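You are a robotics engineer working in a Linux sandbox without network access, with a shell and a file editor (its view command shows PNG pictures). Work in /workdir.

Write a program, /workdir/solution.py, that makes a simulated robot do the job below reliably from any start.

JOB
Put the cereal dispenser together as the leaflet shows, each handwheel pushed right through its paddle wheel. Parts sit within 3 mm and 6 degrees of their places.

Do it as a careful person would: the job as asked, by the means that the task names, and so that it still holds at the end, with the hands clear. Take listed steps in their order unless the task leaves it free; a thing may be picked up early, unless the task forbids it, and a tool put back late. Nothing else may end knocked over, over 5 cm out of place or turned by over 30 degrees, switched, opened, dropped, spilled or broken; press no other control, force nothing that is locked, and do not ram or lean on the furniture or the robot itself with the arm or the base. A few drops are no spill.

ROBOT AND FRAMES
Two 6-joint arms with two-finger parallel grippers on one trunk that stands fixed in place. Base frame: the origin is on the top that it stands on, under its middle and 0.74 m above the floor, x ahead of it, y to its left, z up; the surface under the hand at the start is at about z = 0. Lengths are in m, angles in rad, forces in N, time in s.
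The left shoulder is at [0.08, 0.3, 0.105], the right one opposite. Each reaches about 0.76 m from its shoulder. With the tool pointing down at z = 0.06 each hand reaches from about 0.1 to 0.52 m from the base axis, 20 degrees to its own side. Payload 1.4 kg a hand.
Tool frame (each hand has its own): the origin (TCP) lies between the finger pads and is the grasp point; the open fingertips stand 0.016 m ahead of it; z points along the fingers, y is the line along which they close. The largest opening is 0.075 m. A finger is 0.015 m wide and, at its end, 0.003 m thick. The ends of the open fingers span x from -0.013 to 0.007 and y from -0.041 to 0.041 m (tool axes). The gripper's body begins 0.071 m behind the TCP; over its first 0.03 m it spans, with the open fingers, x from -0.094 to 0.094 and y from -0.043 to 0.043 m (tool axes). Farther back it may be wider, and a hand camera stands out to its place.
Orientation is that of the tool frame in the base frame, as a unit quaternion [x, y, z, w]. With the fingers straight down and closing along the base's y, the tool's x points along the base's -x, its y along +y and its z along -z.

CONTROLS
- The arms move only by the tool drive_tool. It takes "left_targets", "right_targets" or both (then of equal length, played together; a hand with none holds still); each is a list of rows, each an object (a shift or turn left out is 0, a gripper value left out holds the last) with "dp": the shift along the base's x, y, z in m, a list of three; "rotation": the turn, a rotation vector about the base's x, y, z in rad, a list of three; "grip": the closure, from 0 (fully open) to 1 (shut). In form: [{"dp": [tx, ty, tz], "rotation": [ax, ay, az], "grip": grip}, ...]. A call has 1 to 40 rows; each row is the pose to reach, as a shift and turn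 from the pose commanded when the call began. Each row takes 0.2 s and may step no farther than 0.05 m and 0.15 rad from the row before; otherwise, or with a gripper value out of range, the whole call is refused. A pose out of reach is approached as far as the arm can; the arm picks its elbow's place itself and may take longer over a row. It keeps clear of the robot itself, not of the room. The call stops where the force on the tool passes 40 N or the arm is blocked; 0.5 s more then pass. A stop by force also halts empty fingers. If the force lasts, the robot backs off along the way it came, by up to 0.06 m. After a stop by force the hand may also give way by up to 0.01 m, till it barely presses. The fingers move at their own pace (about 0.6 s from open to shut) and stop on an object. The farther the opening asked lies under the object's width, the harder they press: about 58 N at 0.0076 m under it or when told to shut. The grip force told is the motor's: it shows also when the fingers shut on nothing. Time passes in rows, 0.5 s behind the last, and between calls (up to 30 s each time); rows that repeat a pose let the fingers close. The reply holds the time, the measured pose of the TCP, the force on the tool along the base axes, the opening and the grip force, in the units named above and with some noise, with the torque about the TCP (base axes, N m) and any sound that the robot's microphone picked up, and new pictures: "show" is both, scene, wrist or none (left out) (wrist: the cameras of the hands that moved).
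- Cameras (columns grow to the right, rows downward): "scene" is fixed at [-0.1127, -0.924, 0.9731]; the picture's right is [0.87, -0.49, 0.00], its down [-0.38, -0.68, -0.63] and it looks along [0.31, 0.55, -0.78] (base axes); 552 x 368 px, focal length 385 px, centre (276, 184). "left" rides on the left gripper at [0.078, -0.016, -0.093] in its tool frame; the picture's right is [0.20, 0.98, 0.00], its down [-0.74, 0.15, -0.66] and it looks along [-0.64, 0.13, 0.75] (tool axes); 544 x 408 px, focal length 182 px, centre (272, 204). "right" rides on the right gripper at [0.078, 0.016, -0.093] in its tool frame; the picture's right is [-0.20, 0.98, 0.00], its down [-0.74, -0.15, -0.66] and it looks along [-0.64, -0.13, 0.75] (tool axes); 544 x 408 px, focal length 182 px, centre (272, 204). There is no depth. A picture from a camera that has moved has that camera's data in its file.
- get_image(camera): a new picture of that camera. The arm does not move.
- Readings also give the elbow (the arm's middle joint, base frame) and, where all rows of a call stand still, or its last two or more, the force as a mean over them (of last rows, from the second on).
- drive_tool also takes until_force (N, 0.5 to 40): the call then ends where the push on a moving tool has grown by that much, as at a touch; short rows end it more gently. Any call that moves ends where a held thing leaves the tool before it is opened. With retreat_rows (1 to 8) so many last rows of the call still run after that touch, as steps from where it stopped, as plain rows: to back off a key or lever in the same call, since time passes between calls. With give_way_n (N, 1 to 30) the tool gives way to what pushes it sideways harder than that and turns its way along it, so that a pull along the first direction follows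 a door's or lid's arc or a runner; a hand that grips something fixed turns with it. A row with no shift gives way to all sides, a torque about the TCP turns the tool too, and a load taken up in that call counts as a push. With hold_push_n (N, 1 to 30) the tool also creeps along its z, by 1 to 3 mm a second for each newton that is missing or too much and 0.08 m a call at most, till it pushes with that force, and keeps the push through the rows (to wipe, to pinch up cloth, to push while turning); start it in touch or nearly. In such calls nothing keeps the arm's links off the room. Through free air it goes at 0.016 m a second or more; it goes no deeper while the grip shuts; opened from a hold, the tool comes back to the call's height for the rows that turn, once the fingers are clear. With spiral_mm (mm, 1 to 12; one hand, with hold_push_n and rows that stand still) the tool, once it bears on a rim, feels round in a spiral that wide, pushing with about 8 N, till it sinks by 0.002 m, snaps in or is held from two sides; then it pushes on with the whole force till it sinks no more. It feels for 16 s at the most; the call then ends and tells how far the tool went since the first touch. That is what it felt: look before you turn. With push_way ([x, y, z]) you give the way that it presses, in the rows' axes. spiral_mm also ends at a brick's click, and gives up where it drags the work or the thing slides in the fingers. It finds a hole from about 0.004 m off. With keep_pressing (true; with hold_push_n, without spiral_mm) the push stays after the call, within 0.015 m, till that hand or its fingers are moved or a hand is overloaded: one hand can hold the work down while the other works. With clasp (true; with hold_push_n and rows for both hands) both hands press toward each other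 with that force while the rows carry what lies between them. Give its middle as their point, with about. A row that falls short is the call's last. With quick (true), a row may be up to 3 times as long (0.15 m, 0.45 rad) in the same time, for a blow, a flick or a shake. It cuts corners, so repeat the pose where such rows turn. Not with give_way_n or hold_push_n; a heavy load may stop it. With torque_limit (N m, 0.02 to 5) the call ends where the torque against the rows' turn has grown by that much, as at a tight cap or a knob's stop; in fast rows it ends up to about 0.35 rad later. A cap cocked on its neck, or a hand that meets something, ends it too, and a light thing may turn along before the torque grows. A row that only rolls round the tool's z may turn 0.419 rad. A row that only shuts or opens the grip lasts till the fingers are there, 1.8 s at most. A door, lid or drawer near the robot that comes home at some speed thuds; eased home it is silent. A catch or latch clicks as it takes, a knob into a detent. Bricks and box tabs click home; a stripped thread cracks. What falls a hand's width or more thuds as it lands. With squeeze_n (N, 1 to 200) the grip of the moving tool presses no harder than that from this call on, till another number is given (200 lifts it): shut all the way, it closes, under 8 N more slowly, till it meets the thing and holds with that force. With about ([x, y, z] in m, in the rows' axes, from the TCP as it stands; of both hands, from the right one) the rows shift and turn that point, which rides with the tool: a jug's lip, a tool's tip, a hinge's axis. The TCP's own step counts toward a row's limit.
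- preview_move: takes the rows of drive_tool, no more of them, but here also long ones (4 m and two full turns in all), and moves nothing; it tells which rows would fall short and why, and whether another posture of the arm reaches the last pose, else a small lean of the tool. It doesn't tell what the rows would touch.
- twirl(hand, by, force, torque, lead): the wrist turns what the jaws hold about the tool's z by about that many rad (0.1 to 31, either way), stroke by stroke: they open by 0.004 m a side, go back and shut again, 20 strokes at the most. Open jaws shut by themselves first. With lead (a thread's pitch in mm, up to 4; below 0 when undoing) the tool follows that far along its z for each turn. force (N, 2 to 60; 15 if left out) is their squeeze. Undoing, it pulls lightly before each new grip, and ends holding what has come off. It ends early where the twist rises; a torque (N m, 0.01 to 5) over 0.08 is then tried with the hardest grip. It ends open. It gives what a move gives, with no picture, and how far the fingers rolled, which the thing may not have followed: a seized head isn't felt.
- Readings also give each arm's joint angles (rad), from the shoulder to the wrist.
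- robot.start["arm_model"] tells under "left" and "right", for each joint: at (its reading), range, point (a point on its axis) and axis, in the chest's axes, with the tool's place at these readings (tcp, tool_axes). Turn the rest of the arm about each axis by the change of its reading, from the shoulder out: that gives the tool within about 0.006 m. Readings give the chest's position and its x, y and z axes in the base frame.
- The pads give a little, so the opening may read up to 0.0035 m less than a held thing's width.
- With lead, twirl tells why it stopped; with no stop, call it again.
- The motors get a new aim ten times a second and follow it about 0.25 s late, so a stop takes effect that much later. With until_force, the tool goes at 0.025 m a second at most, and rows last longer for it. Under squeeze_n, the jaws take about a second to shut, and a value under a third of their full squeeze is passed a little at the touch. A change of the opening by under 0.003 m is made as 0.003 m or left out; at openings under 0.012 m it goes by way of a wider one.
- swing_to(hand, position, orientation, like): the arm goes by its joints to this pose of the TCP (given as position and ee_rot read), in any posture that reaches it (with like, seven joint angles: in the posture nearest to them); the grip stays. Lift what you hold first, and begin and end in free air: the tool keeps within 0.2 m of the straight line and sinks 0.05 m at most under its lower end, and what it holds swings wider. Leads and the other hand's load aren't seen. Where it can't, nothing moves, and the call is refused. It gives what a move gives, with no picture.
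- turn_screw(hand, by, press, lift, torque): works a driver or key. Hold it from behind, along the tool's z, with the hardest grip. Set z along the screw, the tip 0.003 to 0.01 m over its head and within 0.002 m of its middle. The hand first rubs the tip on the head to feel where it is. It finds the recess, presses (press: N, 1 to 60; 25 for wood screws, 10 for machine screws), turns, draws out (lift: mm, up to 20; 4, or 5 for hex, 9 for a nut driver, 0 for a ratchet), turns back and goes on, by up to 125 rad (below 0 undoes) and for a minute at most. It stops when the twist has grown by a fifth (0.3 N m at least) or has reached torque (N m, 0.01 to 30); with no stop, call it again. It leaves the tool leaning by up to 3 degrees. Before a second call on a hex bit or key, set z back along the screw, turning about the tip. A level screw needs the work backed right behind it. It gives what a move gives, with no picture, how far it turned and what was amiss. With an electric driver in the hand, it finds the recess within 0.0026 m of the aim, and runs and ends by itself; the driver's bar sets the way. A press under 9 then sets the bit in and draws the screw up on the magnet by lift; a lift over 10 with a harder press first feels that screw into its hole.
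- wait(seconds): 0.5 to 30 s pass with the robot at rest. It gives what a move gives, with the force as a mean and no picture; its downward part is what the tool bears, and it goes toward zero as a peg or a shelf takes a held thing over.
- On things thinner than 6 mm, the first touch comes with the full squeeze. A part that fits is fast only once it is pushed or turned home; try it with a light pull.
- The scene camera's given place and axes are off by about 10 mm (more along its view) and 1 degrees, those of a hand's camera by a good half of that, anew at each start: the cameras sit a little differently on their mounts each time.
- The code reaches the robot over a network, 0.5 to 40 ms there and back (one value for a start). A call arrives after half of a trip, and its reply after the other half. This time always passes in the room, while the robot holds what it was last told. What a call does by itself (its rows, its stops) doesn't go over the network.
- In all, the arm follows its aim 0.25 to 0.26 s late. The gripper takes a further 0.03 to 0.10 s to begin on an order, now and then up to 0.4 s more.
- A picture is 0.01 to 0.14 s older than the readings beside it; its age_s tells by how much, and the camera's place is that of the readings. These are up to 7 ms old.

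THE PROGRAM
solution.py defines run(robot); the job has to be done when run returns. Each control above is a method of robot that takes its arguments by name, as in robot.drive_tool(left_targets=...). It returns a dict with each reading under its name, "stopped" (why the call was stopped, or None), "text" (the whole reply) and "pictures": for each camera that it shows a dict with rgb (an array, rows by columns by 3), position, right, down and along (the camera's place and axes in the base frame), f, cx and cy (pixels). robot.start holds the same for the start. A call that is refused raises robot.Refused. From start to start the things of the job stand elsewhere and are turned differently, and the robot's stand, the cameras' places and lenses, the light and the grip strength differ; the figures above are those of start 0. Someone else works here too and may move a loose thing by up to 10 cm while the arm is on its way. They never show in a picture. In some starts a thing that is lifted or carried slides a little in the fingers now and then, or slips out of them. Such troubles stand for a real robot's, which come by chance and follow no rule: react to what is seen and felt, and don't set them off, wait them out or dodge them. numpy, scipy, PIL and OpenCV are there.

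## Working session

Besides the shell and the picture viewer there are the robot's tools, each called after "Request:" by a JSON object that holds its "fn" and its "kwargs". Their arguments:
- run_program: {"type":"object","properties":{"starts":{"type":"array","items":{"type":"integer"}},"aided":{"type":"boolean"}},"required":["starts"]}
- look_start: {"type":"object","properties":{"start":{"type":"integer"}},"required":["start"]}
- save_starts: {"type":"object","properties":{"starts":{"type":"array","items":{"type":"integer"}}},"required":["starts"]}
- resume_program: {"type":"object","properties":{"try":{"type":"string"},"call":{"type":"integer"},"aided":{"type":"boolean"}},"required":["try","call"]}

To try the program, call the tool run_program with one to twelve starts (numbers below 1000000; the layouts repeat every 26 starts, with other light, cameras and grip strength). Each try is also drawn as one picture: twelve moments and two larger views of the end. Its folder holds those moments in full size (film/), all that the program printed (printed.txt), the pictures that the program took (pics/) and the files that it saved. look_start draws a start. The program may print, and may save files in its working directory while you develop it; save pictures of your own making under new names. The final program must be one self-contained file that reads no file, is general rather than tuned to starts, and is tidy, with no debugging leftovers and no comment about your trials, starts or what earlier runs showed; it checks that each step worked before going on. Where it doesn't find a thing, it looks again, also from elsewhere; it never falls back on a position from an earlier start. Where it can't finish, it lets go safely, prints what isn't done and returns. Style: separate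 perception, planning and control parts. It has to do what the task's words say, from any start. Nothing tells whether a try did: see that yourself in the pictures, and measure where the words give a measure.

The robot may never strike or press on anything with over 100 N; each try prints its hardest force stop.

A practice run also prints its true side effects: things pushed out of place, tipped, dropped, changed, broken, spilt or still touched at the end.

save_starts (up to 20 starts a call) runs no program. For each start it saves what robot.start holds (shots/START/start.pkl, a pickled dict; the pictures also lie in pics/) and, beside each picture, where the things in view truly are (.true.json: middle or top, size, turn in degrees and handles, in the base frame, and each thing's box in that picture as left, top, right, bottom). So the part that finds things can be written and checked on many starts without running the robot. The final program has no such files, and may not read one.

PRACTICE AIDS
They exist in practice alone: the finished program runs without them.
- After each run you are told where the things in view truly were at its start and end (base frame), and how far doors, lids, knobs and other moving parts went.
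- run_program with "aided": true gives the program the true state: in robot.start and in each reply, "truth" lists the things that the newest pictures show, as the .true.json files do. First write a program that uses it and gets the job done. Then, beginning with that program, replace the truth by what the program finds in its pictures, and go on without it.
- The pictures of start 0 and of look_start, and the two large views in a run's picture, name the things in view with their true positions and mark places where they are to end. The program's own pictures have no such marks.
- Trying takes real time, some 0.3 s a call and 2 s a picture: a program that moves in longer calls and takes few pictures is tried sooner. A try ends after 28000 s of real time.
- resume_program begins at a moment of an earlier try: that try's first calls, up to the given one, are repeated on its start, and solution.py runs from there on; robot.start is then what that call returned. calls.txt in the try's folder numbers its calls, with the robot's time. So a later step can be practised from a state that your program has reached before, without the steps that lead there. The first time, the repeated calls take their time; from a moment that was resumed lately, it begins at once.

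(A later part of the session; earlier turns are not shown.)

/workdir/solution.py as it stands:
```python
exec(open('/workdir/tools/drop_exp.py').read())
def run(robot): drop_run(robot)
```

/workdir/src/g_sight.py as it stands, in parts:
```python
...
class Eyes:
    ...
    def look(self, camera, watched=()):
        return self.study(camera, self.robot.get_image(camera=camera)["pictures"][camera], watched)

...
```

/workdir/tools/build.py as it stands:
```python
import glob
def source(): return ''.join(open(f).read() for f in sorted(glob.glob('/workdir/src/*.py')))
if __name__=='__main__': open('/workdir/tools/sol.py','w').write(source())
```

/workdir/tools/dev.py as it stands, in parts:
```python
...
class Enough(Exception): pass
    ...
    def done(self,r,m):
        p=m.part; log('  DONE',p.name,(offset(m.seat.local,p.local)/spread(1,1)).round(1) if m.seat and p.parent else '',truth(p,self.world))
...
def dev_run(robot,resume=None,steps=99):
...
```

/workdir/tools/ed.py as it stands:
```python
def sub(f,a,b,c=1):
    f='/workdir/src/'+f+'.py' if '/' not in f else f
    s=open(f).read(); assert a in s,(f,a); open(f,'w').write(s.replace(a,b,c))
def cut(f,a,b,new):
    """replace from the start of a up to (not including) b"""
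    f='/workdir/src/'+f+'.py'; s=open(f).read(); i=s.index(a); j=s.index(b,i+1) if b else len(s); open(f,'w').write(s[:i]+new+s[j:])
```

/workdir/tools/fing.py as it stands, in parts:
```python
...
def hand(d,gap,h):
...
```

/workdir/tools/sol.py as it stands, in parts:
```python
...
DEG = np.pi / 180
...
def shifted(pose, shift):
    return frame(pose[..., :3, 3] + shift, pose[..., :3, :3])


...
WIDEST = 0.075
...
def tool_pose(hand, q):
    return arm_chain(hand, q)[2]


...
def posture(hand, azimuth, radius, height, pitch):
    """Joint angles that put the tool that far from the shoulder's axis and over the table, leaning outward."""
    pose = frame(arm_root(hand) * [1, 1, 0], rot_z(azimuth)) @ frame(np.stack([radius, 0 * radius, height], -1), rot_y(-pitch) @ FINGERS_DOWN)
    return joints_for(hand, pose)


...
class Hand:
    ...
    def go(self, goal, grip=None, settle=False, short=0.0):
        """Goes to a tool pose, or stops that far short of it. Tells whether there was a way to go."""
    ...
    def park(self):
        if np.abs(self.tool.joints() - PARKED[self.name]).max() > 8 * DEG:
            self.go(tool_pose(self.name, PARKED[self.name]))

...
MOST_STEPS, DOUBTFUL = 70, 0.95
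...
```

```bash
cd /workdir; cat src/n_handle.py src/p_job.py
```

```text
# ======================================================================================
# Control: taking a part, putting it in its place and checking that it is there
# ======================================================================================

PRESS = 2.5 * MM


class Hand:
    """One arm, guided by the eyes."""

    def __init__(self, robot, world, eyes, name):
        self.world, self.eyes, self.name = world, eyes, name
        self.arm, self.tool = Arm(robot, world, name), world.tools[name]
        self.gripped = None

    def look(self, watched=()):
        return self.eyes.look(self.name, watched)

    def body(self, opening=0.0):
        """The arm, with what it holds, in the room as it is now."""
        idle = self.world.tools[other(self.name)]
        room = Room(self.world.layout(), self.world.rests + arm_boxes(idle.hand, idle.joints()))
        load = [carry(part.local, part.kind.skin) for part in self.world.known() if part.parent is self.tool]
        return Body(self.tool, room, max(opening, self.tool.opening), *load)

    def go(self, goal, grip=None, settle=False, short=0.0):
        """Goes to a tool pose, or stops that far short of it. Tells whether there was a way to go."""
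        body = self.body(grip or 0.0)
        path = Route(body, self.tool.joints(), joints_for(self.name, goal)).find()
        if path is None:
            raise Trouble(f"the {self.name} arm finds no clear way")
        path = dense(path, 0.01)
        count = np.flatnonzero(apart(tool_pose(self.name, path), goal) >= short).max(initial=0)
        if count:
            self.arm.travel(path[:count + 1], body, grip, settle)
        return count > 0

    def park(self):
        if np.abs(self.tool.joints() - PARKED[self.name]).max() > 8 * DEG:
            self.go(tool_pose(self.name, PARKED[self.name]))

    def rise(self):
        """Goes straight up from the start, over everything that stands on the table."""
        start = self.tool.pose()
        outward = unit((start[:3, 3] - arm_root(self.name)) * [1, 1, 0])
        pitched = rot_exp(np.cross(outward, UP) * 22 * DEG) @ start[:3, :3]
        poses = np.array([start, shifted(start, 0.015 * UP), frame(start[:3, 3] + 0.1 * UP - 0.04 * outward, pitched)])
        self.arm.travel(joints_for(self.name, poses), self.body())

    def withdraw(self, shift):
        self.arm.glide([shifted(self.tool.pose(), shift)], step=5 * MM, tail=3, free=False)

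    def confirm(self, part, expected):
        """Makes sure that a part still lies where the plan has it. Tells whether it showed."""
        sight = self.look([part])
        if part.misses or not part.known:
            raise Change(f"the {part.name} is not where it was")
        part.relabel(part.pose(), expected)
        if apart(part.pose(), expected) > 0.012 or angle_between(part.pose(), expected) > 10 * DEG:
            raise Change(f"the {part.name} has moved")
        return part in sight.fits

    def approach(self, part, hold):
        """Brings the open hand over a part, with a look from a safe distance on the way."""
        relative = inverse(hold.place.pose) @ hold.tool
        hover = lambda: shifted(part.pose() @ relative, hold.back)
        shown = self.go(hover(), hold.grasp.opening, short=0.08) and self.confirm(part, hold.place.pose)
        self.go(hover(), hold.grasp.opening, settle=True)
        for _ in range(3):
            if not (self.confirm(part, hold.place.pose) or shown):
                raise Trouble(f"the {part.name} does not show from above")
            if apart(self.tool.pose(), hover()) < 6 * MM:
                break
            self.arm.glide([hover()])
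        return hover(), part.pose() @ relative

    def close_on(self, part, hover, target, grasp):
        self.arm.glide([hover, target], step=5 * MM)
        if apart(self.tool.pose(), target) > 1.5 * MM:
            self.arm.glide([target])
        self.arm.grip(0.0)
        if abs(self.tool.opening + 1.2 * MM - grasp.width) > 4 * MM:
            raise Trouble(f"the fingers did not close on the {part.name} as they should")

    def take(self, part, hold):
        hover, target = self.approach(part, hold)
        try:
            self.close_on(part, hover, target, hold.grasp)
        except Trouble:
            self.arm.relax()
            self.arm.grip(hold.grasp.opening)
            self.withdraw(hover[:3, 3] - self.tool.pose()[:3, 3])
            raise
        variants = part.kind.symmetries @ hold.grasp.pose
        actual = inverse(part.pose()) @ self.tool.pose()
        nominal = variants[np.argmin(angle_between(variants, actual) + 10 * apart(variants, actual))]
        grasp = nudged(nominal, offset(nominal, actual) * [1, 0, 1, 0, 1, 0])
        part.put(self.tool, inverse(grasp), spread((2, 0.7, 2), (1.5, 3, 1.5)))
        part.grasp, self.gripped = hold.grasp, self.tool.opening
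        self.withdraw(hold.place.way)
        self.watch_held(part)

    def watch_held(self, part, others=()):
        """Sees how a part sits in the fingers now, and whether some others have moved. Tells what showed."""
        part.loosen(spread((0.5, 0.2, 0.5), (0.3, 0.6, 0.3)))
        sight = self.look([part, *others])
        if part.misses == 1:
            sight = self.look([part, *others])
        if self.has_lost(part):
            raise Change(f"the {part.name} has slipped out of the fingers")
        return sight.fits

    def has_lost(self, part):
        return self.tool.opening < self.gripped - 5 * MM or (part.misses > 1 and self.tool.opening < 0.5 * self.gripped + 0.3 * MM)

    def carry_near(self, part, place):
        """Carries a part toward its place, and makes sure from a safe distance that nothing has moved there."""
        supports = [(support, support.pose()) for support in place.supports]
        if self.go(shifted(place.pose, place.way) @ inverse(part.local), short=0.11):
            self.eyes.look("scene")
            self.watch_held(part, place.supports[-1:])
        if any(not support.known or apart(support.pose(), pose) > 0.015 for support, pose in supports):
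            raise Change("the stand has moved")

    def vantage(self, part, seat):
        """A tool pose near the front of a seat from which its supports show past the held part, and whether they will."""
        front, body = seat.pose_at(norm(seat.way)) @ inverse(part.local), self.body()
        draws = np.random.default_rng(0).uniform(-1, 1, (2, 120, 3))
        tilts = Rotation.from_rotvec(draws[0] * np.linspace(-0.3, 0.55, 120).clip(0)[:, None]).as_matrix()
        poses = frame(front[:3, 3] + draws[1] * [0.065, 0.065, 0.02] + 0.035 * UP, tilts @ front[:3, :3])
        q = joints_for(self.name, poses)
        poses = poses[(body.spare(q) > 0.1) & (body.clearance(q) > 0.02)]
        shown = np.array([self.eyes.would_show(self.name, pose, seat.place().supports).sum() for pose in poses])
        for k in np.argsort(1500 * apart(poses, front) + 200 * angle_between(poses, front) - 80 * np.sqrt(np.minimum(shown, 200) / 30)):
            if Route(body, *joints_for(self.name, np.array([poses[k], front]))).is_straight(0.01):
                return poses[k], shown[k] > 60
        return front, False

    def align(self, part, seat):
        """Brings a held part right in front of its seat, looking and correcting in turn, and asking less each time."""
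        for slack in np.geomspace(1, 3.5, 14) * MM:
            ready = seat.depth + 0.02 * part.kind.radius + 2 * slack
            self.arm.glide([seat.pose_at(ready) @ inverse(part.local)])
            across, along = seat.misfit(ready)
            if across < slack and abs(along) < 2 * slack:
                self.watch_held(part)
                if part.misses > 1:
                    raise Trouble(f"it does not show how the {part.name} sits in the fingers")
                across, along = seat.misfit(ready)
                if across < 1.2 * slack and abs(along) < 3 * slack:
                    return
        raise Trouble(f"the {part.name} does not come in line with its place")

    def press(self, part, seat, aside, gap, snug, enough):
        """Moves a held part on till that gap is left, feeling round where it bears on a rim. Tells if it got there."""
        target = lambda beyond: shifted(seat.pose_at(gap or -beyond), aside * (gap > 0)) @ inverse(part.local)
        self.arm.glide([target(PRESS)], step=2 * MM, tail=5, free=False)
        for inner, (outer, beyond) in zip([1 * MM, *seat.feels[:, 0]], seat.feels):
            if seat.misfit(gap)[1] < snug:
                break
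            self.arm.spiral(target(beyond), seat.direction(), inner, outer)
        self.watch_held(part)
        return seat.misfit(gap)[1] < enough

    def nest(self, part, seat):
        """Sets a part between low rails: the corner by the hand first, well inside, then against the rails, then flat."""
        half = np.abs(part.kind.skin).max(0)[:2] / MM
        sides = np.where(inverse(part.local)[:2, 3] < 0, -1, 1)
        corner = at(*sides * half)

        def target(outward, height, rise):
            slopes = sides * rise / (2 * half)
            tipped = corner @ at(*sides * outward, height, rot_x(-slopes[1]) @ rot_y(slopes[0])) @ inverse(corner)
            return seat.pose() @ tipped @ inverse(part.local)

        for step in ((-5, 8, 7.5), (-5, -4.5, 7.5), (4.5, -4.5, 7.5), (4, -4, 0), (0, -3, 0)):
            self.arm.glide([target(*step)], step=2 * MM, tail=3, free=False)
        self.watch_held(part)
        return seat.misfit(0.0)[1] < seat.slack

    def engage(self, part, seat):
        """Takes a part from right in front of its seat into it. A leaning tool gives way outward, so it aims inward."""
        if not len(seat.feels):
            return self.nest(part, seat)
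        aside = seat.next_aim() - seat.shallow * 2.5 * MM * self.tool.pose()[:3, 2] * [1, 1, 0]
        past_rim, home = seat.stages()
        if not (self.press(part, seat, aside, *past_rim) and self.press(part, seat, aside, *home)):
            return False
        return seat.misfit(0.0)[1] < seat.snug + 1 * MM or self.press(part, seat, aside, *home)

    def insert(self, part, seat):
        front, supports = lambda: seat.pose_at(norm(seat.way)) @ inverse(part.local), seat.place().supports
        vantage, in_sight = self.vantage(part, seat)
        self.go(vantage)
        if not set(supports) & set(self.watch_held(part, supports[-1:])) and in_sight:
            raise Trouble(f"the place for the {part.name} does not show")
        self.go(front(), settle=True)
        for _ in range(4):
            self.align(part, seat)
            if self.engage(part, seat):
                return
            self.withdraw((seat.depth + 3 * MM - seat.misfit(0.0)[1]) * seat.direction())
        seat.support.suspect = True
        self.arm.glide([front()], tail=3)
        raise Trouble(f"the {part.name} does not go in")

    def centre(self, part, seat):
        """Draws the parts under a seated one back to the middle of their play."""
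        if seat.shallow and norm(seat.off_centre()) > 0.8 * MM:
            self.arm.glide([shifted(seat.pose_at(-1 * MM), -seat.off_centre()) @ inverse(part.local)], tail=6, free=False)

    def set_down(self, part, place):
        tool = lambda shift: shifted(place.pose, shift) @ inverse(part.local)
        self.go(tool(place.way), settle=True)
        self.watch_held(part)
        for beyond in (1.5 * MM, 7 * MM):
            self.arm.glide([tool(-beyond * UP)], step=3 * MM, tail=4, free=False)
            if (part.pose() - place.pose)[2, 3] < 6 * MM:
                return
        self.withdraw(place.way)
        raise Trouble(f"the {part.name} does not come down on the table")

    def slide(self, part, place):
        """Draws a heavy part over the table."""
        start = part.kind.level(part.pose())
        count = int(max(apart(start, place.pose), part.kind.radius * angle_between(start, place.pose)) / 0.01) + 1
        self.arm.haul([blend(start, place.pose, k / count) @ inverse(start) @ self.tool.pose() for k in range(1, count + 1)])
        part.loosen(spread((3, 1, 3), (2, 6, 2)))
        self.watch_held(part)

    def let_go(self, part, seat):
        self.arm.relax()
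        self.arm.grip(part.grasp.release())
        if seat:
            part.put(seat.support.part, seat.local, seat.play)
            seat.support.part.loosen(spread((1, 1, 0), (0, 0, 0.3)))
        else:
            part.lay(part.kind.level(part.pose()), 5, 4)

    def put(self, part, hold, seat):
        """Brings a held part to its place and lets go. Tells whether it then showed."""
        if seat:
            self.carry_near(part, hold.place)
            self.insert(part, seat)
            self.centre(part, seat)
        elif hold.place.way.any():
            self.carry_near(part, hold.place)
            self.set_down(part, hold.place)
        else:
            self.slide(part, hold.place)
        self.let_go(part, seat)
        self.withdraw(hold.back)
        return part in self.look([part]).fits


# ======================================================================================
# The job: looking round, moving one part after the other, and coping with troubles
# ======================================================================================

SURVEY = {"left": (-55, -10), "right": (65, 25, -25, -70)}
WHOLE_TABLE = np.mgrid[0.08:0.5:0.05, -0.85:0.36:0.05, 0.02:1].reshape(3, -1).T
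MOST_STEPS, DOUBTFUL = 70, 0.95


class Job:
    def __init__(self, robot):
        self.world = World(robot.start)
        self.eyes = Eyes(robot, self.world)
        self.hands = {name: Hand(robot, self.world, self.eyes, name) for name in SIDES}
        self.planner = None
        for camera in ("scene", "left", "right"):
            self.eyes.study(camera, robot.start["pictures"][camera])

    def survey(self):
        for hand in self.hands.values():
            hand.rise()
        for name, azimuths in SURVEY.items():
            for k, azimuth in enumerate(azimuths):
                lookout = tool_pose(name, posture(name, azimuth * DEG, np.array(0.17), np.array(0.205), 20 * DEG))
                self.hands[name].go(lookout, WIDEST * (1 - k % 2 * 0.6))
                self.hands[name].look()
            self.hands[name].park()
        self.eyes.look("scene")
        self.search()
        self.world.drop_spares()
        self.world.rests = [(part.pose() @ at(0, 28, -7), (16, 7, 10)) for part in self.world.known() if "handwheel" in part.name]
        self.planner = Planner(self.world)

    def look_from(self, candidates, visited, watched=()):
        """Looks from the first of the lookouts that a hand gets to."""
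        for _, name, pose in candidates[:3]:
            visited.append((name, pose))
            with suppress(Trouble):
                self.hands[other(name)].park()
                self.hands[name].go(pose, WIDEST)
                return self.hands[name].look(watched).fits
        return {}

    def search(self):
        """Looks from one place after another for the parts whose places are not known."""
        visited = []
        for count in range(1, 15):
            if not self.world.missing():
                break
            nearness = [np.exp(-(norm((WHOLE_TABLE - part.middle())[:, :2]) / (0.06 if part.known else 0.12)) ** 2)
                        for part in self.world.missing() if part.pose()[:2, 3].any()]
            odds = sum(near / (near.sum() + 0.1) for near in nearness) + np.full(len(WHOLE_TABLE), 0.25 / len(WHOLE_TABLE))
            self.look_from(lookouts(self.world, WHOLE_TABLE, odds, visited), visited)
            if count % 4 == 0:
                self.eyes.look("scene")

    def inspect(self, seats, visited):
        """Looks at seated parts from where they show best. Tells which of them showed."""
        parts = [seat.part for seat in seats]
        near = lookouts(self.world, np.array([part.middle() for part in parts]), np.ones(len(parts)), visited)[:40]
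        shown = lambda entry: entry[0] * np.minimum(self.eyes.would_show(*entry[1:], parts), 120).sum()
        return set(self.look_from(sorted(near, key=shown, reverse=True), visited, parts))

    def verify(self, seat, shown):
        """Looks again at a part that did not show in its seat, or seemed to be off it, and reopens the seat if it is."""
        part, visited, seat.suspect = seat.part, [], False
        for _ in range(3):
            if shown and len(visited) >= (2 if seat.fault() > DOUBTFUL else seat.shallow):
                break
            shown = part in self.inspect([seat], visited)
        if not shown and part.misses > 2:
            part.lose()
            raise Change(f"the {part.name} is not in its place")
        seat.sound = seat.fault() < DOUBTFUL
        if not seat.sound and part.times_moved < MOST_MOVES:
            part.unseat()
            raise Change(f"the {part.name} does not sit right")

    def carry_out(self, move):
        hand, part, hold = self.hands[move.put.hand], move.part, move.take
        self.hands[other(hand.name)].park()
        try:
            if not part.held():
                hand.take(part, move.take)
            hold = move.put
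            put = move.put if part is self.planner.stand else self.planner.as_held(move)
            if put is None:
                raise Trouble(f"the {part.name} cannot be put there as it is held")
            part.relabel(put.tool @ part.local, put.place.pose)
            shown = hand.put(part, put, move.seat)
        except Trouble as trouble:
            self.world.setbacks.append((hold, trouble.gravity))
            raise
        part.times_moved += 1
        if move.seat:
            self.verify(move.seat, shown)

    def recover(self):
        """After a trouble, finds out whether the hands still have what they held."""
        for part in self.world.held():
            hand = self.hands[part.parent.hand]
            hand.look([part])
            hand.look([part])
            if hand.has_lost(part):
                part.lose()
            elif part is self.planner.stand:
                with suppress(Trouble):
                    hand.let_go(part, None)
        self.eyes.look("scene")

    def last_check(self):
        """Looks over the whole dispenser, and again at each part on its outside that seems to have shifted."""
        seats, visited, shown = self.planner.seats, [], set()
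        for _ in range(3):
            shown |= self.inspect([seat for seat in seats if seat.part not in shown and seat.part.name != "paddle wheel"] or seats, visited)
        for seat in seats:
            if "lid" in seat.part.name or "handwheel" in seat.part.name:
                self.verify(seat, seat.part in shown)

    def step(self):
        """Does the next thing that is to be done. Tells whether there was one."""
        if not self.world.held():
            self.search()
            for seat in self.planner.seats:
                if seat.suspect and seat.taken() and not any(part.parent is seat.part for part in self.world.parts):
                    self.verify(seat, False)
        if not self.planner.open_seats():
            self.last_check()
            return False
        move = self.planner.next_move()
        if move is None:
            raise DeadEnd(f"the hands find no way to put the {self.planner.open_seats()[0].part.name} in")
        self.carry_out(move)
        return True

    def assemble(self):
        self.survey()
        for _ in range(MOST_STEPS):
            try:
                if not self.step():
                    return
            except Trouble as trouble:
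                print(f"Trying again, as {trouble}.")
                self.recover()
        raise DeadEnd("too many attempts have failed")

    def finish(self):
        """Lays down what is still held, takes the hands away and tells what is not done."""
        for _ in range(3):
            for part in self.world.held():
                move = next(filter(self.planner.has_routes, self.planner.lay_down(part)), None)
                if move:
                    with suppress(Trouble):
                        self.carry_out(move)
        for hand in self.hands.values():
            with suppress(Trouble):
                hand.park()
        if self.planner is None:
            print("Not done: nothing has been put together.")
            return
        undone = [seat.part.name for seat in self.planner.seats if not (seat.taken() and seat.sound)]
        print(f"Not done, or not in its place: {', '.join(undone)}." if undone else "The dispenser is put together.")


def run(robot):
    job = Job(robot)
    try:
        job.assemble()
    except (DeadEnd, Trouble) as reason:
        print(f"Stopping, as {reason}.")
    finally:
        job.finish()
```

```bash
cd /workdir; export OMP_NUM_THREADS=1 OPENBLAS_NUM_THREADS=1; python3 tools/build.py; cat tools/plansim.py | head -60; (timeout 560 python3 tools/plansim.py 0 1 2 3 5 6 7 9 10 11 13 14 > /tmp/ps1.txt 2>&1 & timeout 560 python3 tools/plansim.py 8 12 15 16 17 18 19 20 21 22 23 24 25 > /tmp/ps2.txt 2>&1; wait); cut -c1-220 /tmp/ps1.txt /tmp/ps2.txt
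```

```text
exec(open('/workdir/tools/dbg.py').read())
def world_from_truth(n):
    S=pickle.load(open(f'/workdir/shots/{n}/start.pkl','rb')); W=World(S); T={}
    for f in glob.glob(f'/workdir/shots/{n}/pics/*.true.json'):
        for t in json.load(open(f))['things']: T[(t['name'],tuple(t['centre']))]=t
    for t in T.values():
        ps=[p for p in W.parts if p.name==TN.get(t['name']) and not p.known]
        if not ps: continue
        p=ps[0]; R=rot_z(t['yaw']*DEG); p.lay(frame((*t['centre'][:2],0),R)@p.kind.lies[0],1,1)
        if 'handwheel' in p.name: W.rests.append((p.pose()@at(0,28,-7),(16,7,10)))
    return W
def sim(n,shift=None):
    W=world_from_truth(n); W.drop_spares()
    if len(W.known())<13: print(n,'incomplete',[p.name for p in W.parts if not p.known]); return
    P=Planner(W); st=P.stand.pose()
    for h in SIDES: W.tools[h].q=PARKED[h].copy()
    if shift is not None: P.stand.local=frame((*shift[:2],0),rot_z(shift[2]*DEG)); st=P.stand.pose()
    out='%d (%.2f,%.2f,%.0f):'%(n,st[0,3],st[1,3],np.degrees(np.arctan2(st[1,0],st[0,0]))); T0=time.time()
    for it in range(26):
        if not P.open_seats(): break
        t0=time.time(); mv=P.next_move()
        if mv is None: out+=' STUCK at '+P.open_seats()[0].part.name; break
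        nm=''.join(w[0] for w in mv.part.name.split()) if ' ' in mv.part.name else mv.part.name[:2]
        out+=' %s%s%s%.0f'%(nm,'' if mv.seat else '>(%d,%d)'%tuple(mv.put.place.pose[:2,3]*100),mv.take.hand[0].upper(),mv.cost)+('[%.0fs]'%(time.time()-t0) if time.time()-t0>8 else '')
        if mv.seat: mv.part.put(mv.seat.support.part,mv.seat.local,spread(1,1))
        else: mv.part.lay(mv.put.place.pose,1,1)
        mv.part.times_moved+=1

    else: out+=' LOOP'
    print(out,'%.0fs'%(time.time()-T0),flush=True)
if __name__=='__main__':
    for n in sys.argv[1:]: sim(int(n))
0 (0.27,-0.31,-90): st>(31,-34)R0 trR3 br>(16,14)L8 brR3 chR0 chR1 pwR2 pwR2 ohL1 ghR1 hoR1 ho>(12,-64)R4 hoR1 olR3 glR3 12s
1 (0.26,-0.20,-81): st>(29,-18)R0 trR1 ch>(28,-42)R2 br>(12,-2)L7 brR2 chR0 chR0 pwR3 pwR1 ohL1 ghR2 hoR2 hoR2 olR3 glR2 14s
2 (0.22,-0.21,-90): br>(30,26)L8 ho>(10,12)R5 st>(28,-12)R0 trR1 brL3 chR2 ch>(22,-38)R1 chR0 pw>(12,-12)L3 pwR2 pwR2 oh>(22,28)L3 ohL0 ghR2 hoR1 hoR1 olL3 glR3 17s
3 (0.24,-0.20,-84): pw>(16,-46)R2 ho>(44,-72)R5 st>(29,-16)R0 trR1 ol>(12,-12)L5 br>(34,15)L8 brR3 chR1 chR0 pwR2 pwR1 ohL1 ghR1 hoR1 hoR1 olR3 glR3 21s
5 (0.24,-0.31,-87): br>(16,14)L8 ch>(10,-58)R1 st>(31,-34)R0 trR1 brR3 chR0 chR0 pwR2 pwR2 ohL1 ghR1 hoR1 hoR2 olR3 glR3 11s
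6 (0.27,-0.30,-99): ho>(10,9)R4 st>(34,-28)R0 trR3 br>(20,24)L12 brR6 chR0 chR0 pw>(18,-4)R2 pwR1 pwR1 oh>(24,-6)L2 ohL1 ghR1 hoR1 hoR1 olR3 glR3 17s
7 (0.19,-0.20,-91): ho>(10,12)R5 ho>(10,-50)R3 st>(29,-18)R0 trR1 ol>(12,-9)L5 br>(34,15)L7 brR3 chR1 chR5 pw>(24,5)L3 pwR2 pwR1 oh>(20,3)L3 ohL0 ghR4 hoR1 hoR1 olR3 glR3 23s
9 (0.28,-0.30,-83): ho>(10,9)R4 st>(32,-30)R0 trR2 br>(20,24)L13 brR7 chR0 chR1 pwR1 pwR2 oh>(20,-6)L2 ohL0 ghR1 hoR1 hoR2 olR3 glR3 15s
10 incomplete ['chute', 'paddle wheel']
11 incomplete ['paddle wheel']
13 (0.27,-0.20,-77): st>(31,-20)R0 trR1 br>(12,9)L9 brR3 chR2 chR5 pw>(14,0)L2 pwR1 pwR1 ohL1 ghR2 hoR1 hoR1 olR3 glR2 16s
14 (0.26,-0.30,-97): ch>(10,-50)R1 ho>(10,-74)R4 st>(32,-28)R0 trR2 brR8 chR0 chR0 pwR2 pwR1 ohL1 ghR2 hoR1 hoR2 olR3 glR3 12s
8 (0.23,-0.20,-80): ho>(42,-70)R3 st>(31,-20)R0 trR1 ch>(44,-40)R2 br>(12,-2)L7 brR2 chR0 chR0 pwR2 pwR1 ohL1 ghR2 hoR1 hoR1 olR3 glR3 14s
12 (0.28,-0.20,-81): ch>(10,-12)R4 st>(31,-20)L2 trR1 ch>(10,-62)R3 ch>(22,-68)R2 br>(16,-4)L7 brR2 chR0 chR0 pwR2 pwR1 ohL1 ghR2 hoR2 hoR1 olR3 glR3 19s
15 (0.24,-0.30,-87): ho>(10,9)R4 st>(32,-24)R0 trR2 brR9 chR1 chR0 pwR2 pwR1 oh>(22,-4)L2 ohL1 ghR1 hoR1 hoR1 olR3 glR3 13s
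16 (0.23,-0.29,-86): br>(16,14)L8 ho>(10,-62)R4 ho>(42,-78)R6 st>(32,-32)R0 trR2 brR3 chR0 chR1 pw>(20,-4)R2 pwR1 pw>(22,-54)R2 pwR1 ohL2 ho>(16,-4)R3 ghR1 hoR1 hoR2 olR3 glR3 15s
17 (0.24,-0.30,-94): ch>(10,-50)R1 st>(32,-28)R0 trR1 br>(16,14)L8 brR3 chR0 chR0 pwR2 pwR1 ohL1 ghR2 hoR2 hoR1 olR3 glR3 13s
18 (0.20,-0.20,-98): ho>(10,-68)R4 ho>(10,-54)R4 st>(32,-22)R0 trR1 br>(12,2)L7 brR2 chR1 chR3 pwR2 ho>(26,-68)R2 pw>(20,-44)R2 pwR1 ohL1 ghR1 hoR1 hoR1 olR3 glR2 17s
19 (0.22,-0.19,-88): ho>(10,-50)R4 st>(31,-16)R0 trR1 br>(14,-12)L8 brR2 chR0 chR0 pwR3 pwR1 ohL1 ghR4 hoR2 hoR1 olR3 glR3 14s
20 incomplete ['chute']
21 (0.24,-0.20,-85): ch>(24,-44)R1 ol>(40,-68)R6 br>(32,12)L7 st>(29,-16)R0 trR1 brR3 chR1 chR0 pwR2 pwR1 ohL1 ghR1 hoL2 hoR1 olR3 glR3 12s
22 (0.20,-0.19,-87): ho>(10,-68)R4 st>(29,-18)R0 trR1 br>(12,-2)L7 brR2 chL2 chR2 pwR2 pwR2 ohL1 ghR2 hoR1 hoR1 olR3 glR3 13s
23 (0.20,-0.20,-84): ho>(16,-68)R4 ho>(10,-52)R4 st>(31,-20)R0 trR1 br>(12,9)L8 brR3 chR0 chR2 pw>(16,0)R2 pwR1 pwR1 ohL1 gh>(22,-44)R4 ghR1 hoR2 hoR1 olR3 glR3 18s
24 (0.28,-0.20,-84): st>(31,-20)L2 trR1 ch>(10,-62)R3 br>(14,-8)L7 brR2 chR0 chR5 pwR2 ho>(26,-68)R3 pwR1 ohL1 ghR2 hoR2 hoR1 olR3 glR3 19s
25 (0.28,-0.30,-80): st>(32,-30)R0 trR2 br>(14,14)L9 brR4 chR1 chR5 pwR1 pwR2 ohL1 ghR1 hoR1 hoR1 olR3 glR2 14s
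```

```bash
cd /workdir; cp tools/sol.py solution.py; cp -r src old/src045; python3 -c "print([n%26 for n in (209,215,226)])"
```

```text
[1, 7, 18]
```

Request:
{"fn": "run_program", "kwargs": {"starts": [209,215,226]}}

```text
start 209: the program ran to its end; ended at 945 s after 458 calls; force stops 0; side effects: none; picture: runs/046_start209/film.png
truly, at the start (base frame, m): dispenser stand middle [0.255, -0.2, 0.065], turned -82.0 degrees; crumb tray middle [0.265, -0.661, 0.01], turned -3.0 degrees; dispenser bridge middle [0.281, 0.29, 0.006], turned -19.0 degrees; dispenser chute middle [0.133, 0.01, 0.033], turned -100.0 degrees; orange handwheel middle [0.217, 0.162, 0.017], turned -90.0 degrees; cereal hopper middle [0.394, 0.025, 0.065], turned -87.0 degrees; orange hopper lid middle [0.33, 0.142, 0.016], turned -90.0 degrees; dispenser chute middle [0.166, -0.41, 0.033], turned -77.0 degrees; paddle wheel middle [0.135, -0.484, 0.019], turned -95.0 degrees; green handwheel middle [0.217, -0.562, 0.017], turned -90.0 degrees; cereal hopper middle [0.431, -0.319, 0.065], turned -114.0 degrees; green hopper lid middle [0.403, -0.465, 0.016], turned -101.0 degrees; dispenser leaflet middle [0.584, 0.126, 0.133], turned -93.0 degrees
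truly, at the end (base frame, m): dispenser stand middle [0.271, -0.13, 0.065], turned -82.0 degrees; crumb tray middle [0.271, -0.13, 0.026], turned 98.0 degrees; dispenser bridge middle [0.271, -0.13, 0.116], turned -82.0 degrees; dispenser chute middle [0.263, -0.071, 0.139], turned -83.0 degrees; paddle wheel middle [0.263, -0.071, 0.157], turned -83.0 degrees; orange handwheel middle [0.251, -0.072, 0.157], turned -83.0 degrees; cereal hopper middle [0.263, -0.071, 0.231], turned -83.0 degrees; orange hopper lid middle [0.264, -0.07, 0.305], turned -83.0 degrees; dispenser chute middle [0.279, -0.19, 0.139], turned -83.0 degrees; paddle wheel middle [0.278, -0.19, 0.157], turned -83.0 degrees; cereal hopper middle [0.28, -0.191, 0.231], turned -83.0 degrees; green hopper lid middle [0.28, -0.19, 0.305], turned -83.0 degrees
The dispenser is put together.

start 215: the program ran to its end; ended at 1189 s after 581 calls; force stops 0; side effects: none; picture: runs/046_start215/film.png
truly, at the start (base frame, m): dispenser stand middle [0.191, -0.196, 0.065], turned -91.0 degrees; crumb tray middle [0.187, -0.698, 0.01], turned 2.0 degrees; dispenser bridge middle [0.268, 0.281, 0.006], turned 11.0 degrees; dispenser chute middle [0.189, 0.002, 0.033], turned -92.0 degrees; paddle wheel middle [0.219, 0.085, 0.019], turned -77.0 degrees; orange handwheel middle [0.217, 0.162, 0.017], turned -90.0 degrees; cereal hopper middle [0.387, -0.031, 0.065], turned -76.0 degrees; orange hopper lid middle [0.345, 0.121, 0.016], turned -116.0 degrees; dispenser chute middle [0.222, -0.387, 0.033], turned -87.0 degrees; paddle wheel middle [0.332, -0.417, 0.019], turned -79.0 degrees; green handwheel middle [0.217, -0.562, 0.017], turned -90.0 degrees; cereal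 hopper middle [0.325, -0.318, 0.065], turned -93.0 degrees; green hopper lid middle [0.442, -0.537, 0.016], turned -83.0 degrees; dispenser leaflet middle [0.582, 0.134, 0.133], turned -94.0 degrees
truly, at the end (base frame, m): dispenser stand middle [0.296, -0.192, 0.065], turned -82.0 degrees; crumb tray middle [0.297, -0.193, 0.026], turned 98.0 degrees; dispenser bridge middle [0.296, -0.192, 0.116], turned -81.0 degrees; dispenser chute middle [0.287, -0.132, 0.139], turned -80.0 degrees; paddle wheel middle [0.287, -0.132, 0.157], turned 101.0 degrees; orange handwheel middle [0.276, -0.134, 0.157], turned -81.0 degrees; cereal hopper middle [0.287, -0.133, 0.231], turned -169.0 degrees; orange hopper lid middle [0.286, -0.133, 0.305], turned -169.0 degrees; dispenser chute middle [0.304, -0.251, 0.139], turned -82.0 degrees; paddle wheel middle [0.304, -0.251, 0.157], turned -82.0 degrees; green handwheel middle [0.294, -0.252, 0.157], turned -82.0 degrees; cereal hopper middle [0.304, -0.251, 0.231], turned -83.0 degrees; green hopper lid middle [0.304, -0.251, 0.305], turned -83.0 degrees
Trying again, as the left arm stopped in row 10 (left hand): the held thing left the tool; the commanded pose is now the measured one.
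The dispenser is put together.

start 226: the program ran to its end; ended at 1185 s after 598 calls; force stops 0; side effects: none; picture: runs/046_start226/film.png
truly, at the start (base frame, m): dispenser stand middle [0.203, -0.202, 0.065], turned -98.0 degrees; crumb tray middle [0.317, -0.671, 0.01], turned 14.0 degrees; dispenser bridge middle [0.301, 0.292, 0.006], turned -8.0 degrees; dispenser chute middle [0.216, 0.002, 0.033], turned -92.0 degrees; orange handwheel middle [0.217, 0.162, 0.017], turned -90.0 degrees; cereal hopper middle [0.371, -0.081, 0.065], turned -100.0 degrees; orange hopper lid middle [0.383, 0.119, 0.016], turned -78.0 degrees; dispenser chute middle [0.214, -0.409, 0.033], turned -102.0 degrees; paddle wheel middle [0.109, -0.444, 0.019], turned -113.0 degrees; green handwheel middle [0.217, -0.562, 0.017], turned -90.0 degrees; cereal hopper middle [0.411, -0.338, 0.065], turned -88.0 degrees; green hopper lid middle [0.343, -0.516, 0.016], turned -58.0 degrees; dispenser leaflet middle [0.59, 0.103, 0.133], turned -95.0 degrees
truly, at the end (base frame, m): dispenser stand middle [0.29, -0.214, 0.065], turned -98.0 degrees; crumb tray middle [0.291, -0.214, 0.026], turned -98.0 degrees; dispenser bridge middle [0.291, -0.214, 0.116], turned -97.0 degrees; dispenser chute middle [0.298, -0.154, 0.139], turned -96.0 degrees; paddle wheel middle [0.298, -0.154, 0.157], turned -97.0 degrees; orange handwheel middle [0.286, -0.152, 0.157], turned 88.0 degrees; cereal hopper middle [0.298, -0.154, 0.231], turned -96.0 degrees; orange hopper lid middle [0.299, -0.154, 0.305], turned -96.0 degrees; dispenser chute middle [0.282, -0.272, 0.139], turned -97.0 degrees; paddle wheel middle [0.282, -0.272, 0.157], turned -97.0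 degrees; green handwheel middle [0.27, -0.27, 0.157], turned -97.0 degrees; cereal hopper middle [0.282, -0.272, 0.231], turned -98.0 degrees; green hopper lid middle [0.283, -0.273, 0.305], turned -8.0 degrees
Trying again, as the stand is not where it was.
Trying again, as the right arm stopped in row 11 (right hand): the held thing left the tool; the commanded pose is now the measured one.
Trying again, as the tray has slipped out of the fingers.
The dispenser is put together.
```

```bash
cd /workdir; grep -h "END .*ha " runs/04[0-4]*/log.txt runs/03*/log.txt | cut -c1-90 | tail -50; ls runs/046_start226
```

```text
807  2386 END orha [-235.8    5.2 -140. ] yaw -7.0 tilt 90 bel 9.00
807  2386 END grha [ 362.8  -83.  -140. ] yaw -7.0 tilt 90 bel 9.00
470   950 END orha [-0.9  0.7 -0. ] yaw -2.0 tilt 91 bel 0.32
470   950 END grha [ 0.1 -0.5 -0. ] yaw 1.0 tilt 91 bel 0.37
466   956 END orha [-0.3  0.5 -0. ] yaw -1.0 tilt 91 bel 0.44
466   956 END grha [-0.9 -1.  -0. ] yaw -1.0 tilt 91 bel 0.33
455   976 END orha [ 1.  -1.7 -0. ] yaw -1.0 tilt 91 bel 0.30
455   976 END grha [ 0.5  1.  -0. ] yaw 0.0 tilt 91 bel 0.28
542  1118 END orha [-0.4 -2.5 -0. ] yaw -4.0 tilt 92 bel 0.65
542  1118 END grha [ 0.3  0.7 -0. ] yaw 1.0 tilt 91 bel 0.27
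475   965 END orha [-0.3  0.8 -0. ] yaw -4.0 tilt 91 bel 0.32
475   965 END grha [ 0.8 -0.5 -0. ] yaw 2.0 tilt 91 bel 0.70
618   940 END orha [-235.8    5.2 -140. ] yaw -7.0 tilt 90 bel 9.00
618   940 END grha [ 362.8  -83.  -140. ] yaw -7.0 tilt 90 bel 9.00
639  1347 END orha [-0.6  0.5 -0. ] yaw -1.0 tilt 91 bel 0.37
639  1347 END grha [ 0.2 -0.2 -0. ] yaw 2.0 tilt 91 bel 0.18
513   989 END orha [ 0.5 -0.9 -0. ] yaw 6.0 tilt 91 bel 0.47
513   989 END grha [-0.3 -0.7 -0. ] yaw -1.0 tilt 91 bel 0.42
624  1091 END orha [-0.1 -0.3 -0. ] yaw -6.0 tilt 91 bel 0.15
624  1091 END grha [ 191.   -34.1 -140. ] yaw 33.0 tilt 90 bel 9.00
604  1153 END orha [-0.2 -0.8 -0. ] yaw 1.0 tilt 91 bel 0.38
604  1153 END grha [ 0.8  0.1 -0. ] yaw 2.0 tilt 91 bel 0.25
529  1096 END orha [ 1.2 -0.8 -0. ] yaw 1.0 tilt 91 bel 0.17
557  1068 END orha [-0.4 -0.7 -0. ] yaw -2.0 tilt 91 bel 0.27
557  1068 END grha [-0.4 -0.9 -0. ] yaw 0.0 tilt 91 bel 0.48
621  1204 END orha [ 0.9  0.3 -0. ] yaw -5.0 tilt 91 bel 0.27
621  1204 END grha [-0.8 -1.  -0. ] yaw 0.0 tilt 91 bel 0.31
 74   162 END orha [-311.5   10.6 -140. ] yaw -3.0 tilt 90 bel 9.00
828  1885 END grha [ 297.  -124.8 -140. ] yaw 2.0 tilt 90 bel 9.00
498  1038 END orha [ 0.2 -0.8 -0. ] yaw -6.0 tilt 91 bel 0.38
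498  1038 END grha [ 0.2 -0.8 -0. ] yaw 1.0 tilt 91 bel 0.26
529  1014 END orha [-1.  -2.4 -0. ] yaw -5.0 tilt 92 bel 0.51
529  1014 END grha [-0.1 -1.5 -0. ] yaw 1.0 tilt 91 bel 0.32
530  1072 END orha [-1.6 -1.  -0. ] yaw -2.0 tilt 91 bel 0.38
530  1072 END grha [-0.6  0.3 -0. ] yaw 0.0 tilt 91 bel 0.31
562  1123 END orha [-0.3  0.5 -0. ] yaw 0.0 tilt 91 bel 0.44
562  1123 END grha [ 0.2 -0.2 -0. ] yaw 0.0 tilt 91 bel 0.31
480   906 END orha [-306.2  -60.7 -140. ] yaw -3.0 tilt 90 bel 9.00
480   906 END grha [ 296.8  -98.6 -140. ] yaw -3.0 tilt 90 bel 9.00
523  1024 END orha [-1.3 -1.3 -0. ] yaw 1.0 tilt 91 bel 0.33
523  1024 END grha [-1.1 -1.2 -0. ] yaw 0.0 tilt 91 bel 0.39
469   981 END orha [ 0.6  0.4 -0. ] yaw -5.0 tilt 91 bel 0.41
469   981 END grha [ 0.1 -1.1 -0. ] yaw 0.0 tilt 91 bel 0.27
568  1180 END orha [-0.4 -0.5 -0. ] yaw 1.0 tilt 91 bel 0.25
568  1180 END grha [ 0.1 -0.3 -0. ] yaw 2.0 tilt 91 bel 0.43
210   546 END orha [-304.6  -76.5 -140. ] yaw -1.0 tilt 90 bel 9.00
210   546 END grha [ 299.3  -89.1 -140. ] yaw -1.0 tilt 90 bel 9.00
calls.txt
film
film.png
pics
printed.txt
solution.py
```

View /workdir/runs/046_start226/film.png

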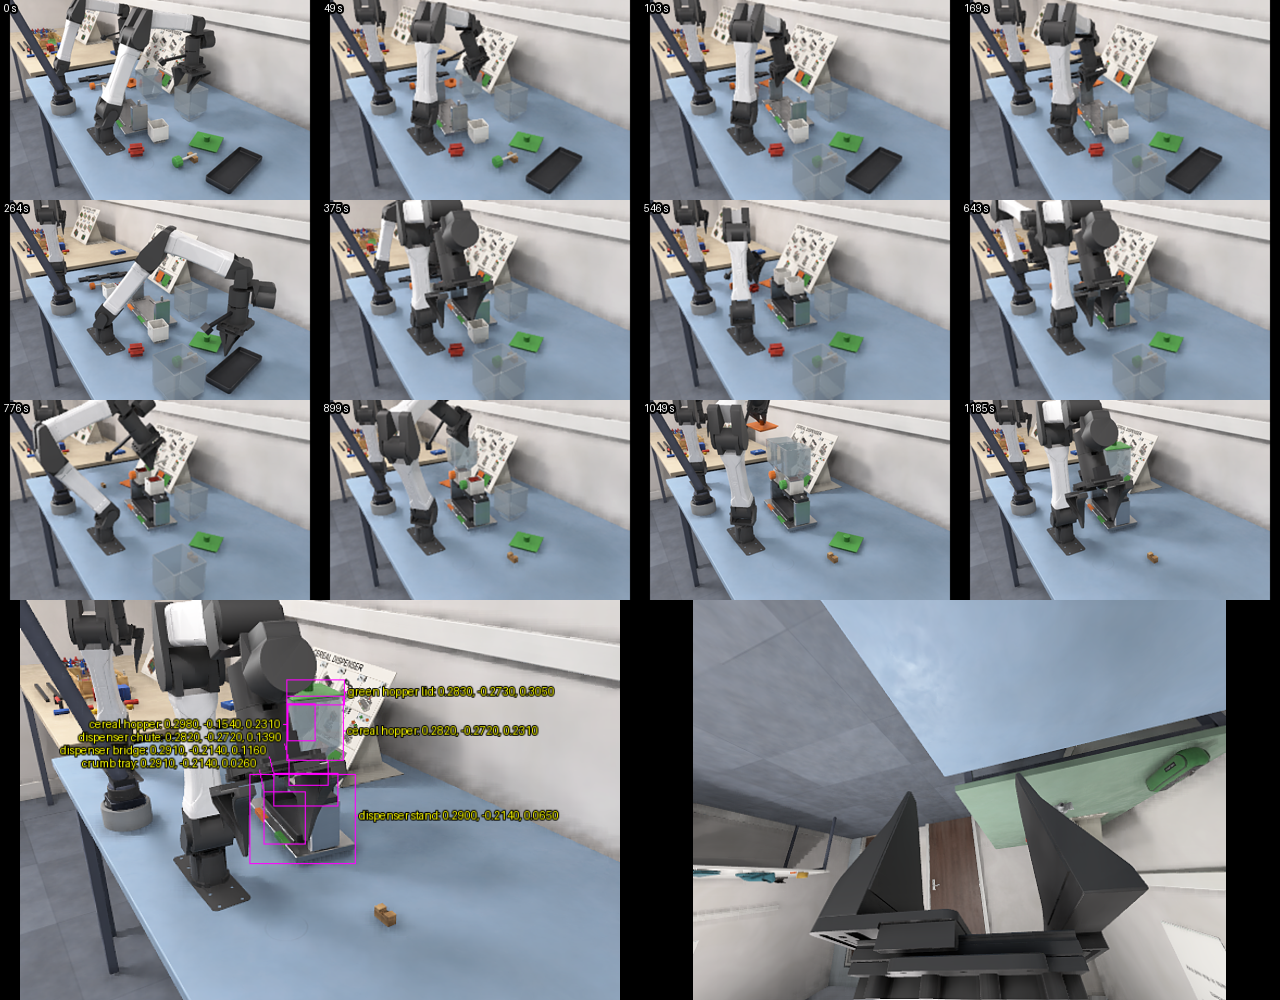

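```bash
cd /workdir; cp solution.py old/fallback046.py; python3 - <<'E'
exec(open('tools/ed.py').read())
sub('p_job','''                lookout = tool_pose(name, posture(name, azimuth * DEG, np.array(0.17), np.array(0.205), 20 * DEG))
                self.hands[name].go(lookout, WIDEST * (1 - k % 2 * 0.6))
''','''                self.hands[name].go(overview(name, azimuth), WIDEST * (1 - k % 2 * 0.6))
''')
sub('p_job','''MOST_STEPS, DOUBTFUL = 70, 0.95
''','''MOST_STEPS, DOUBTFUL = 70, 0.95


def overview(hand, azimuth):
    """A tool pose near the shoulder from which the camera sees much of the table."""
    return tool_pose(hand, posture(hand, azimuth * DEG, np.array(0.17), np.array(0.205), 20 * DEG))
''')
sub('p_job','''        """Looks over the whole dispenser, and again at each part on its outside that seems to have shifted."""
''','''        """Looks over the whole dispenser, and again at each part on its outside that seems to have shifted."""
''')
sub('p_job','''        """Lays down what is still held, takes the hands away and tells what is not done."""
''','''        """Lays down what is still held, takes the hands away, has a last look and tells what is not done."""
''')
sub('p_job','''        for hand in self.hands.values():
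            with suppress(Trouble):
                hand.park()
        if self.planner is None:
            print("Not done: nothing has been put together.")
            return
''','''        for hand in self.hands.values():
            with suppress(Trouble):
                hand.park()
        if self.planner is None:
            print("Not done: nothing has been put together.")
            return
        with suppress(Trouble):
            self.hands["left"].go(overview("left", -70), WIDEST)
            self.hands["left"].look()
''')
E
python3 tools/build.py; cat > solution.py <<'E'
exec(open('/workdir/tools/dev.py').read())
def run(robot): dev_run(robot)
E
cp solution.py tools/devsol.py; python3 -c "print([n%26 for n in (262,269,270,271,272,276,280,281,282,283)])"; df -h /workdir | tail -1
```

```text
[2, 9, 10, 11, 12, 16, 20, 21, 22, 23]
/dev/vda        252G  8.4G   73G  11% /
```

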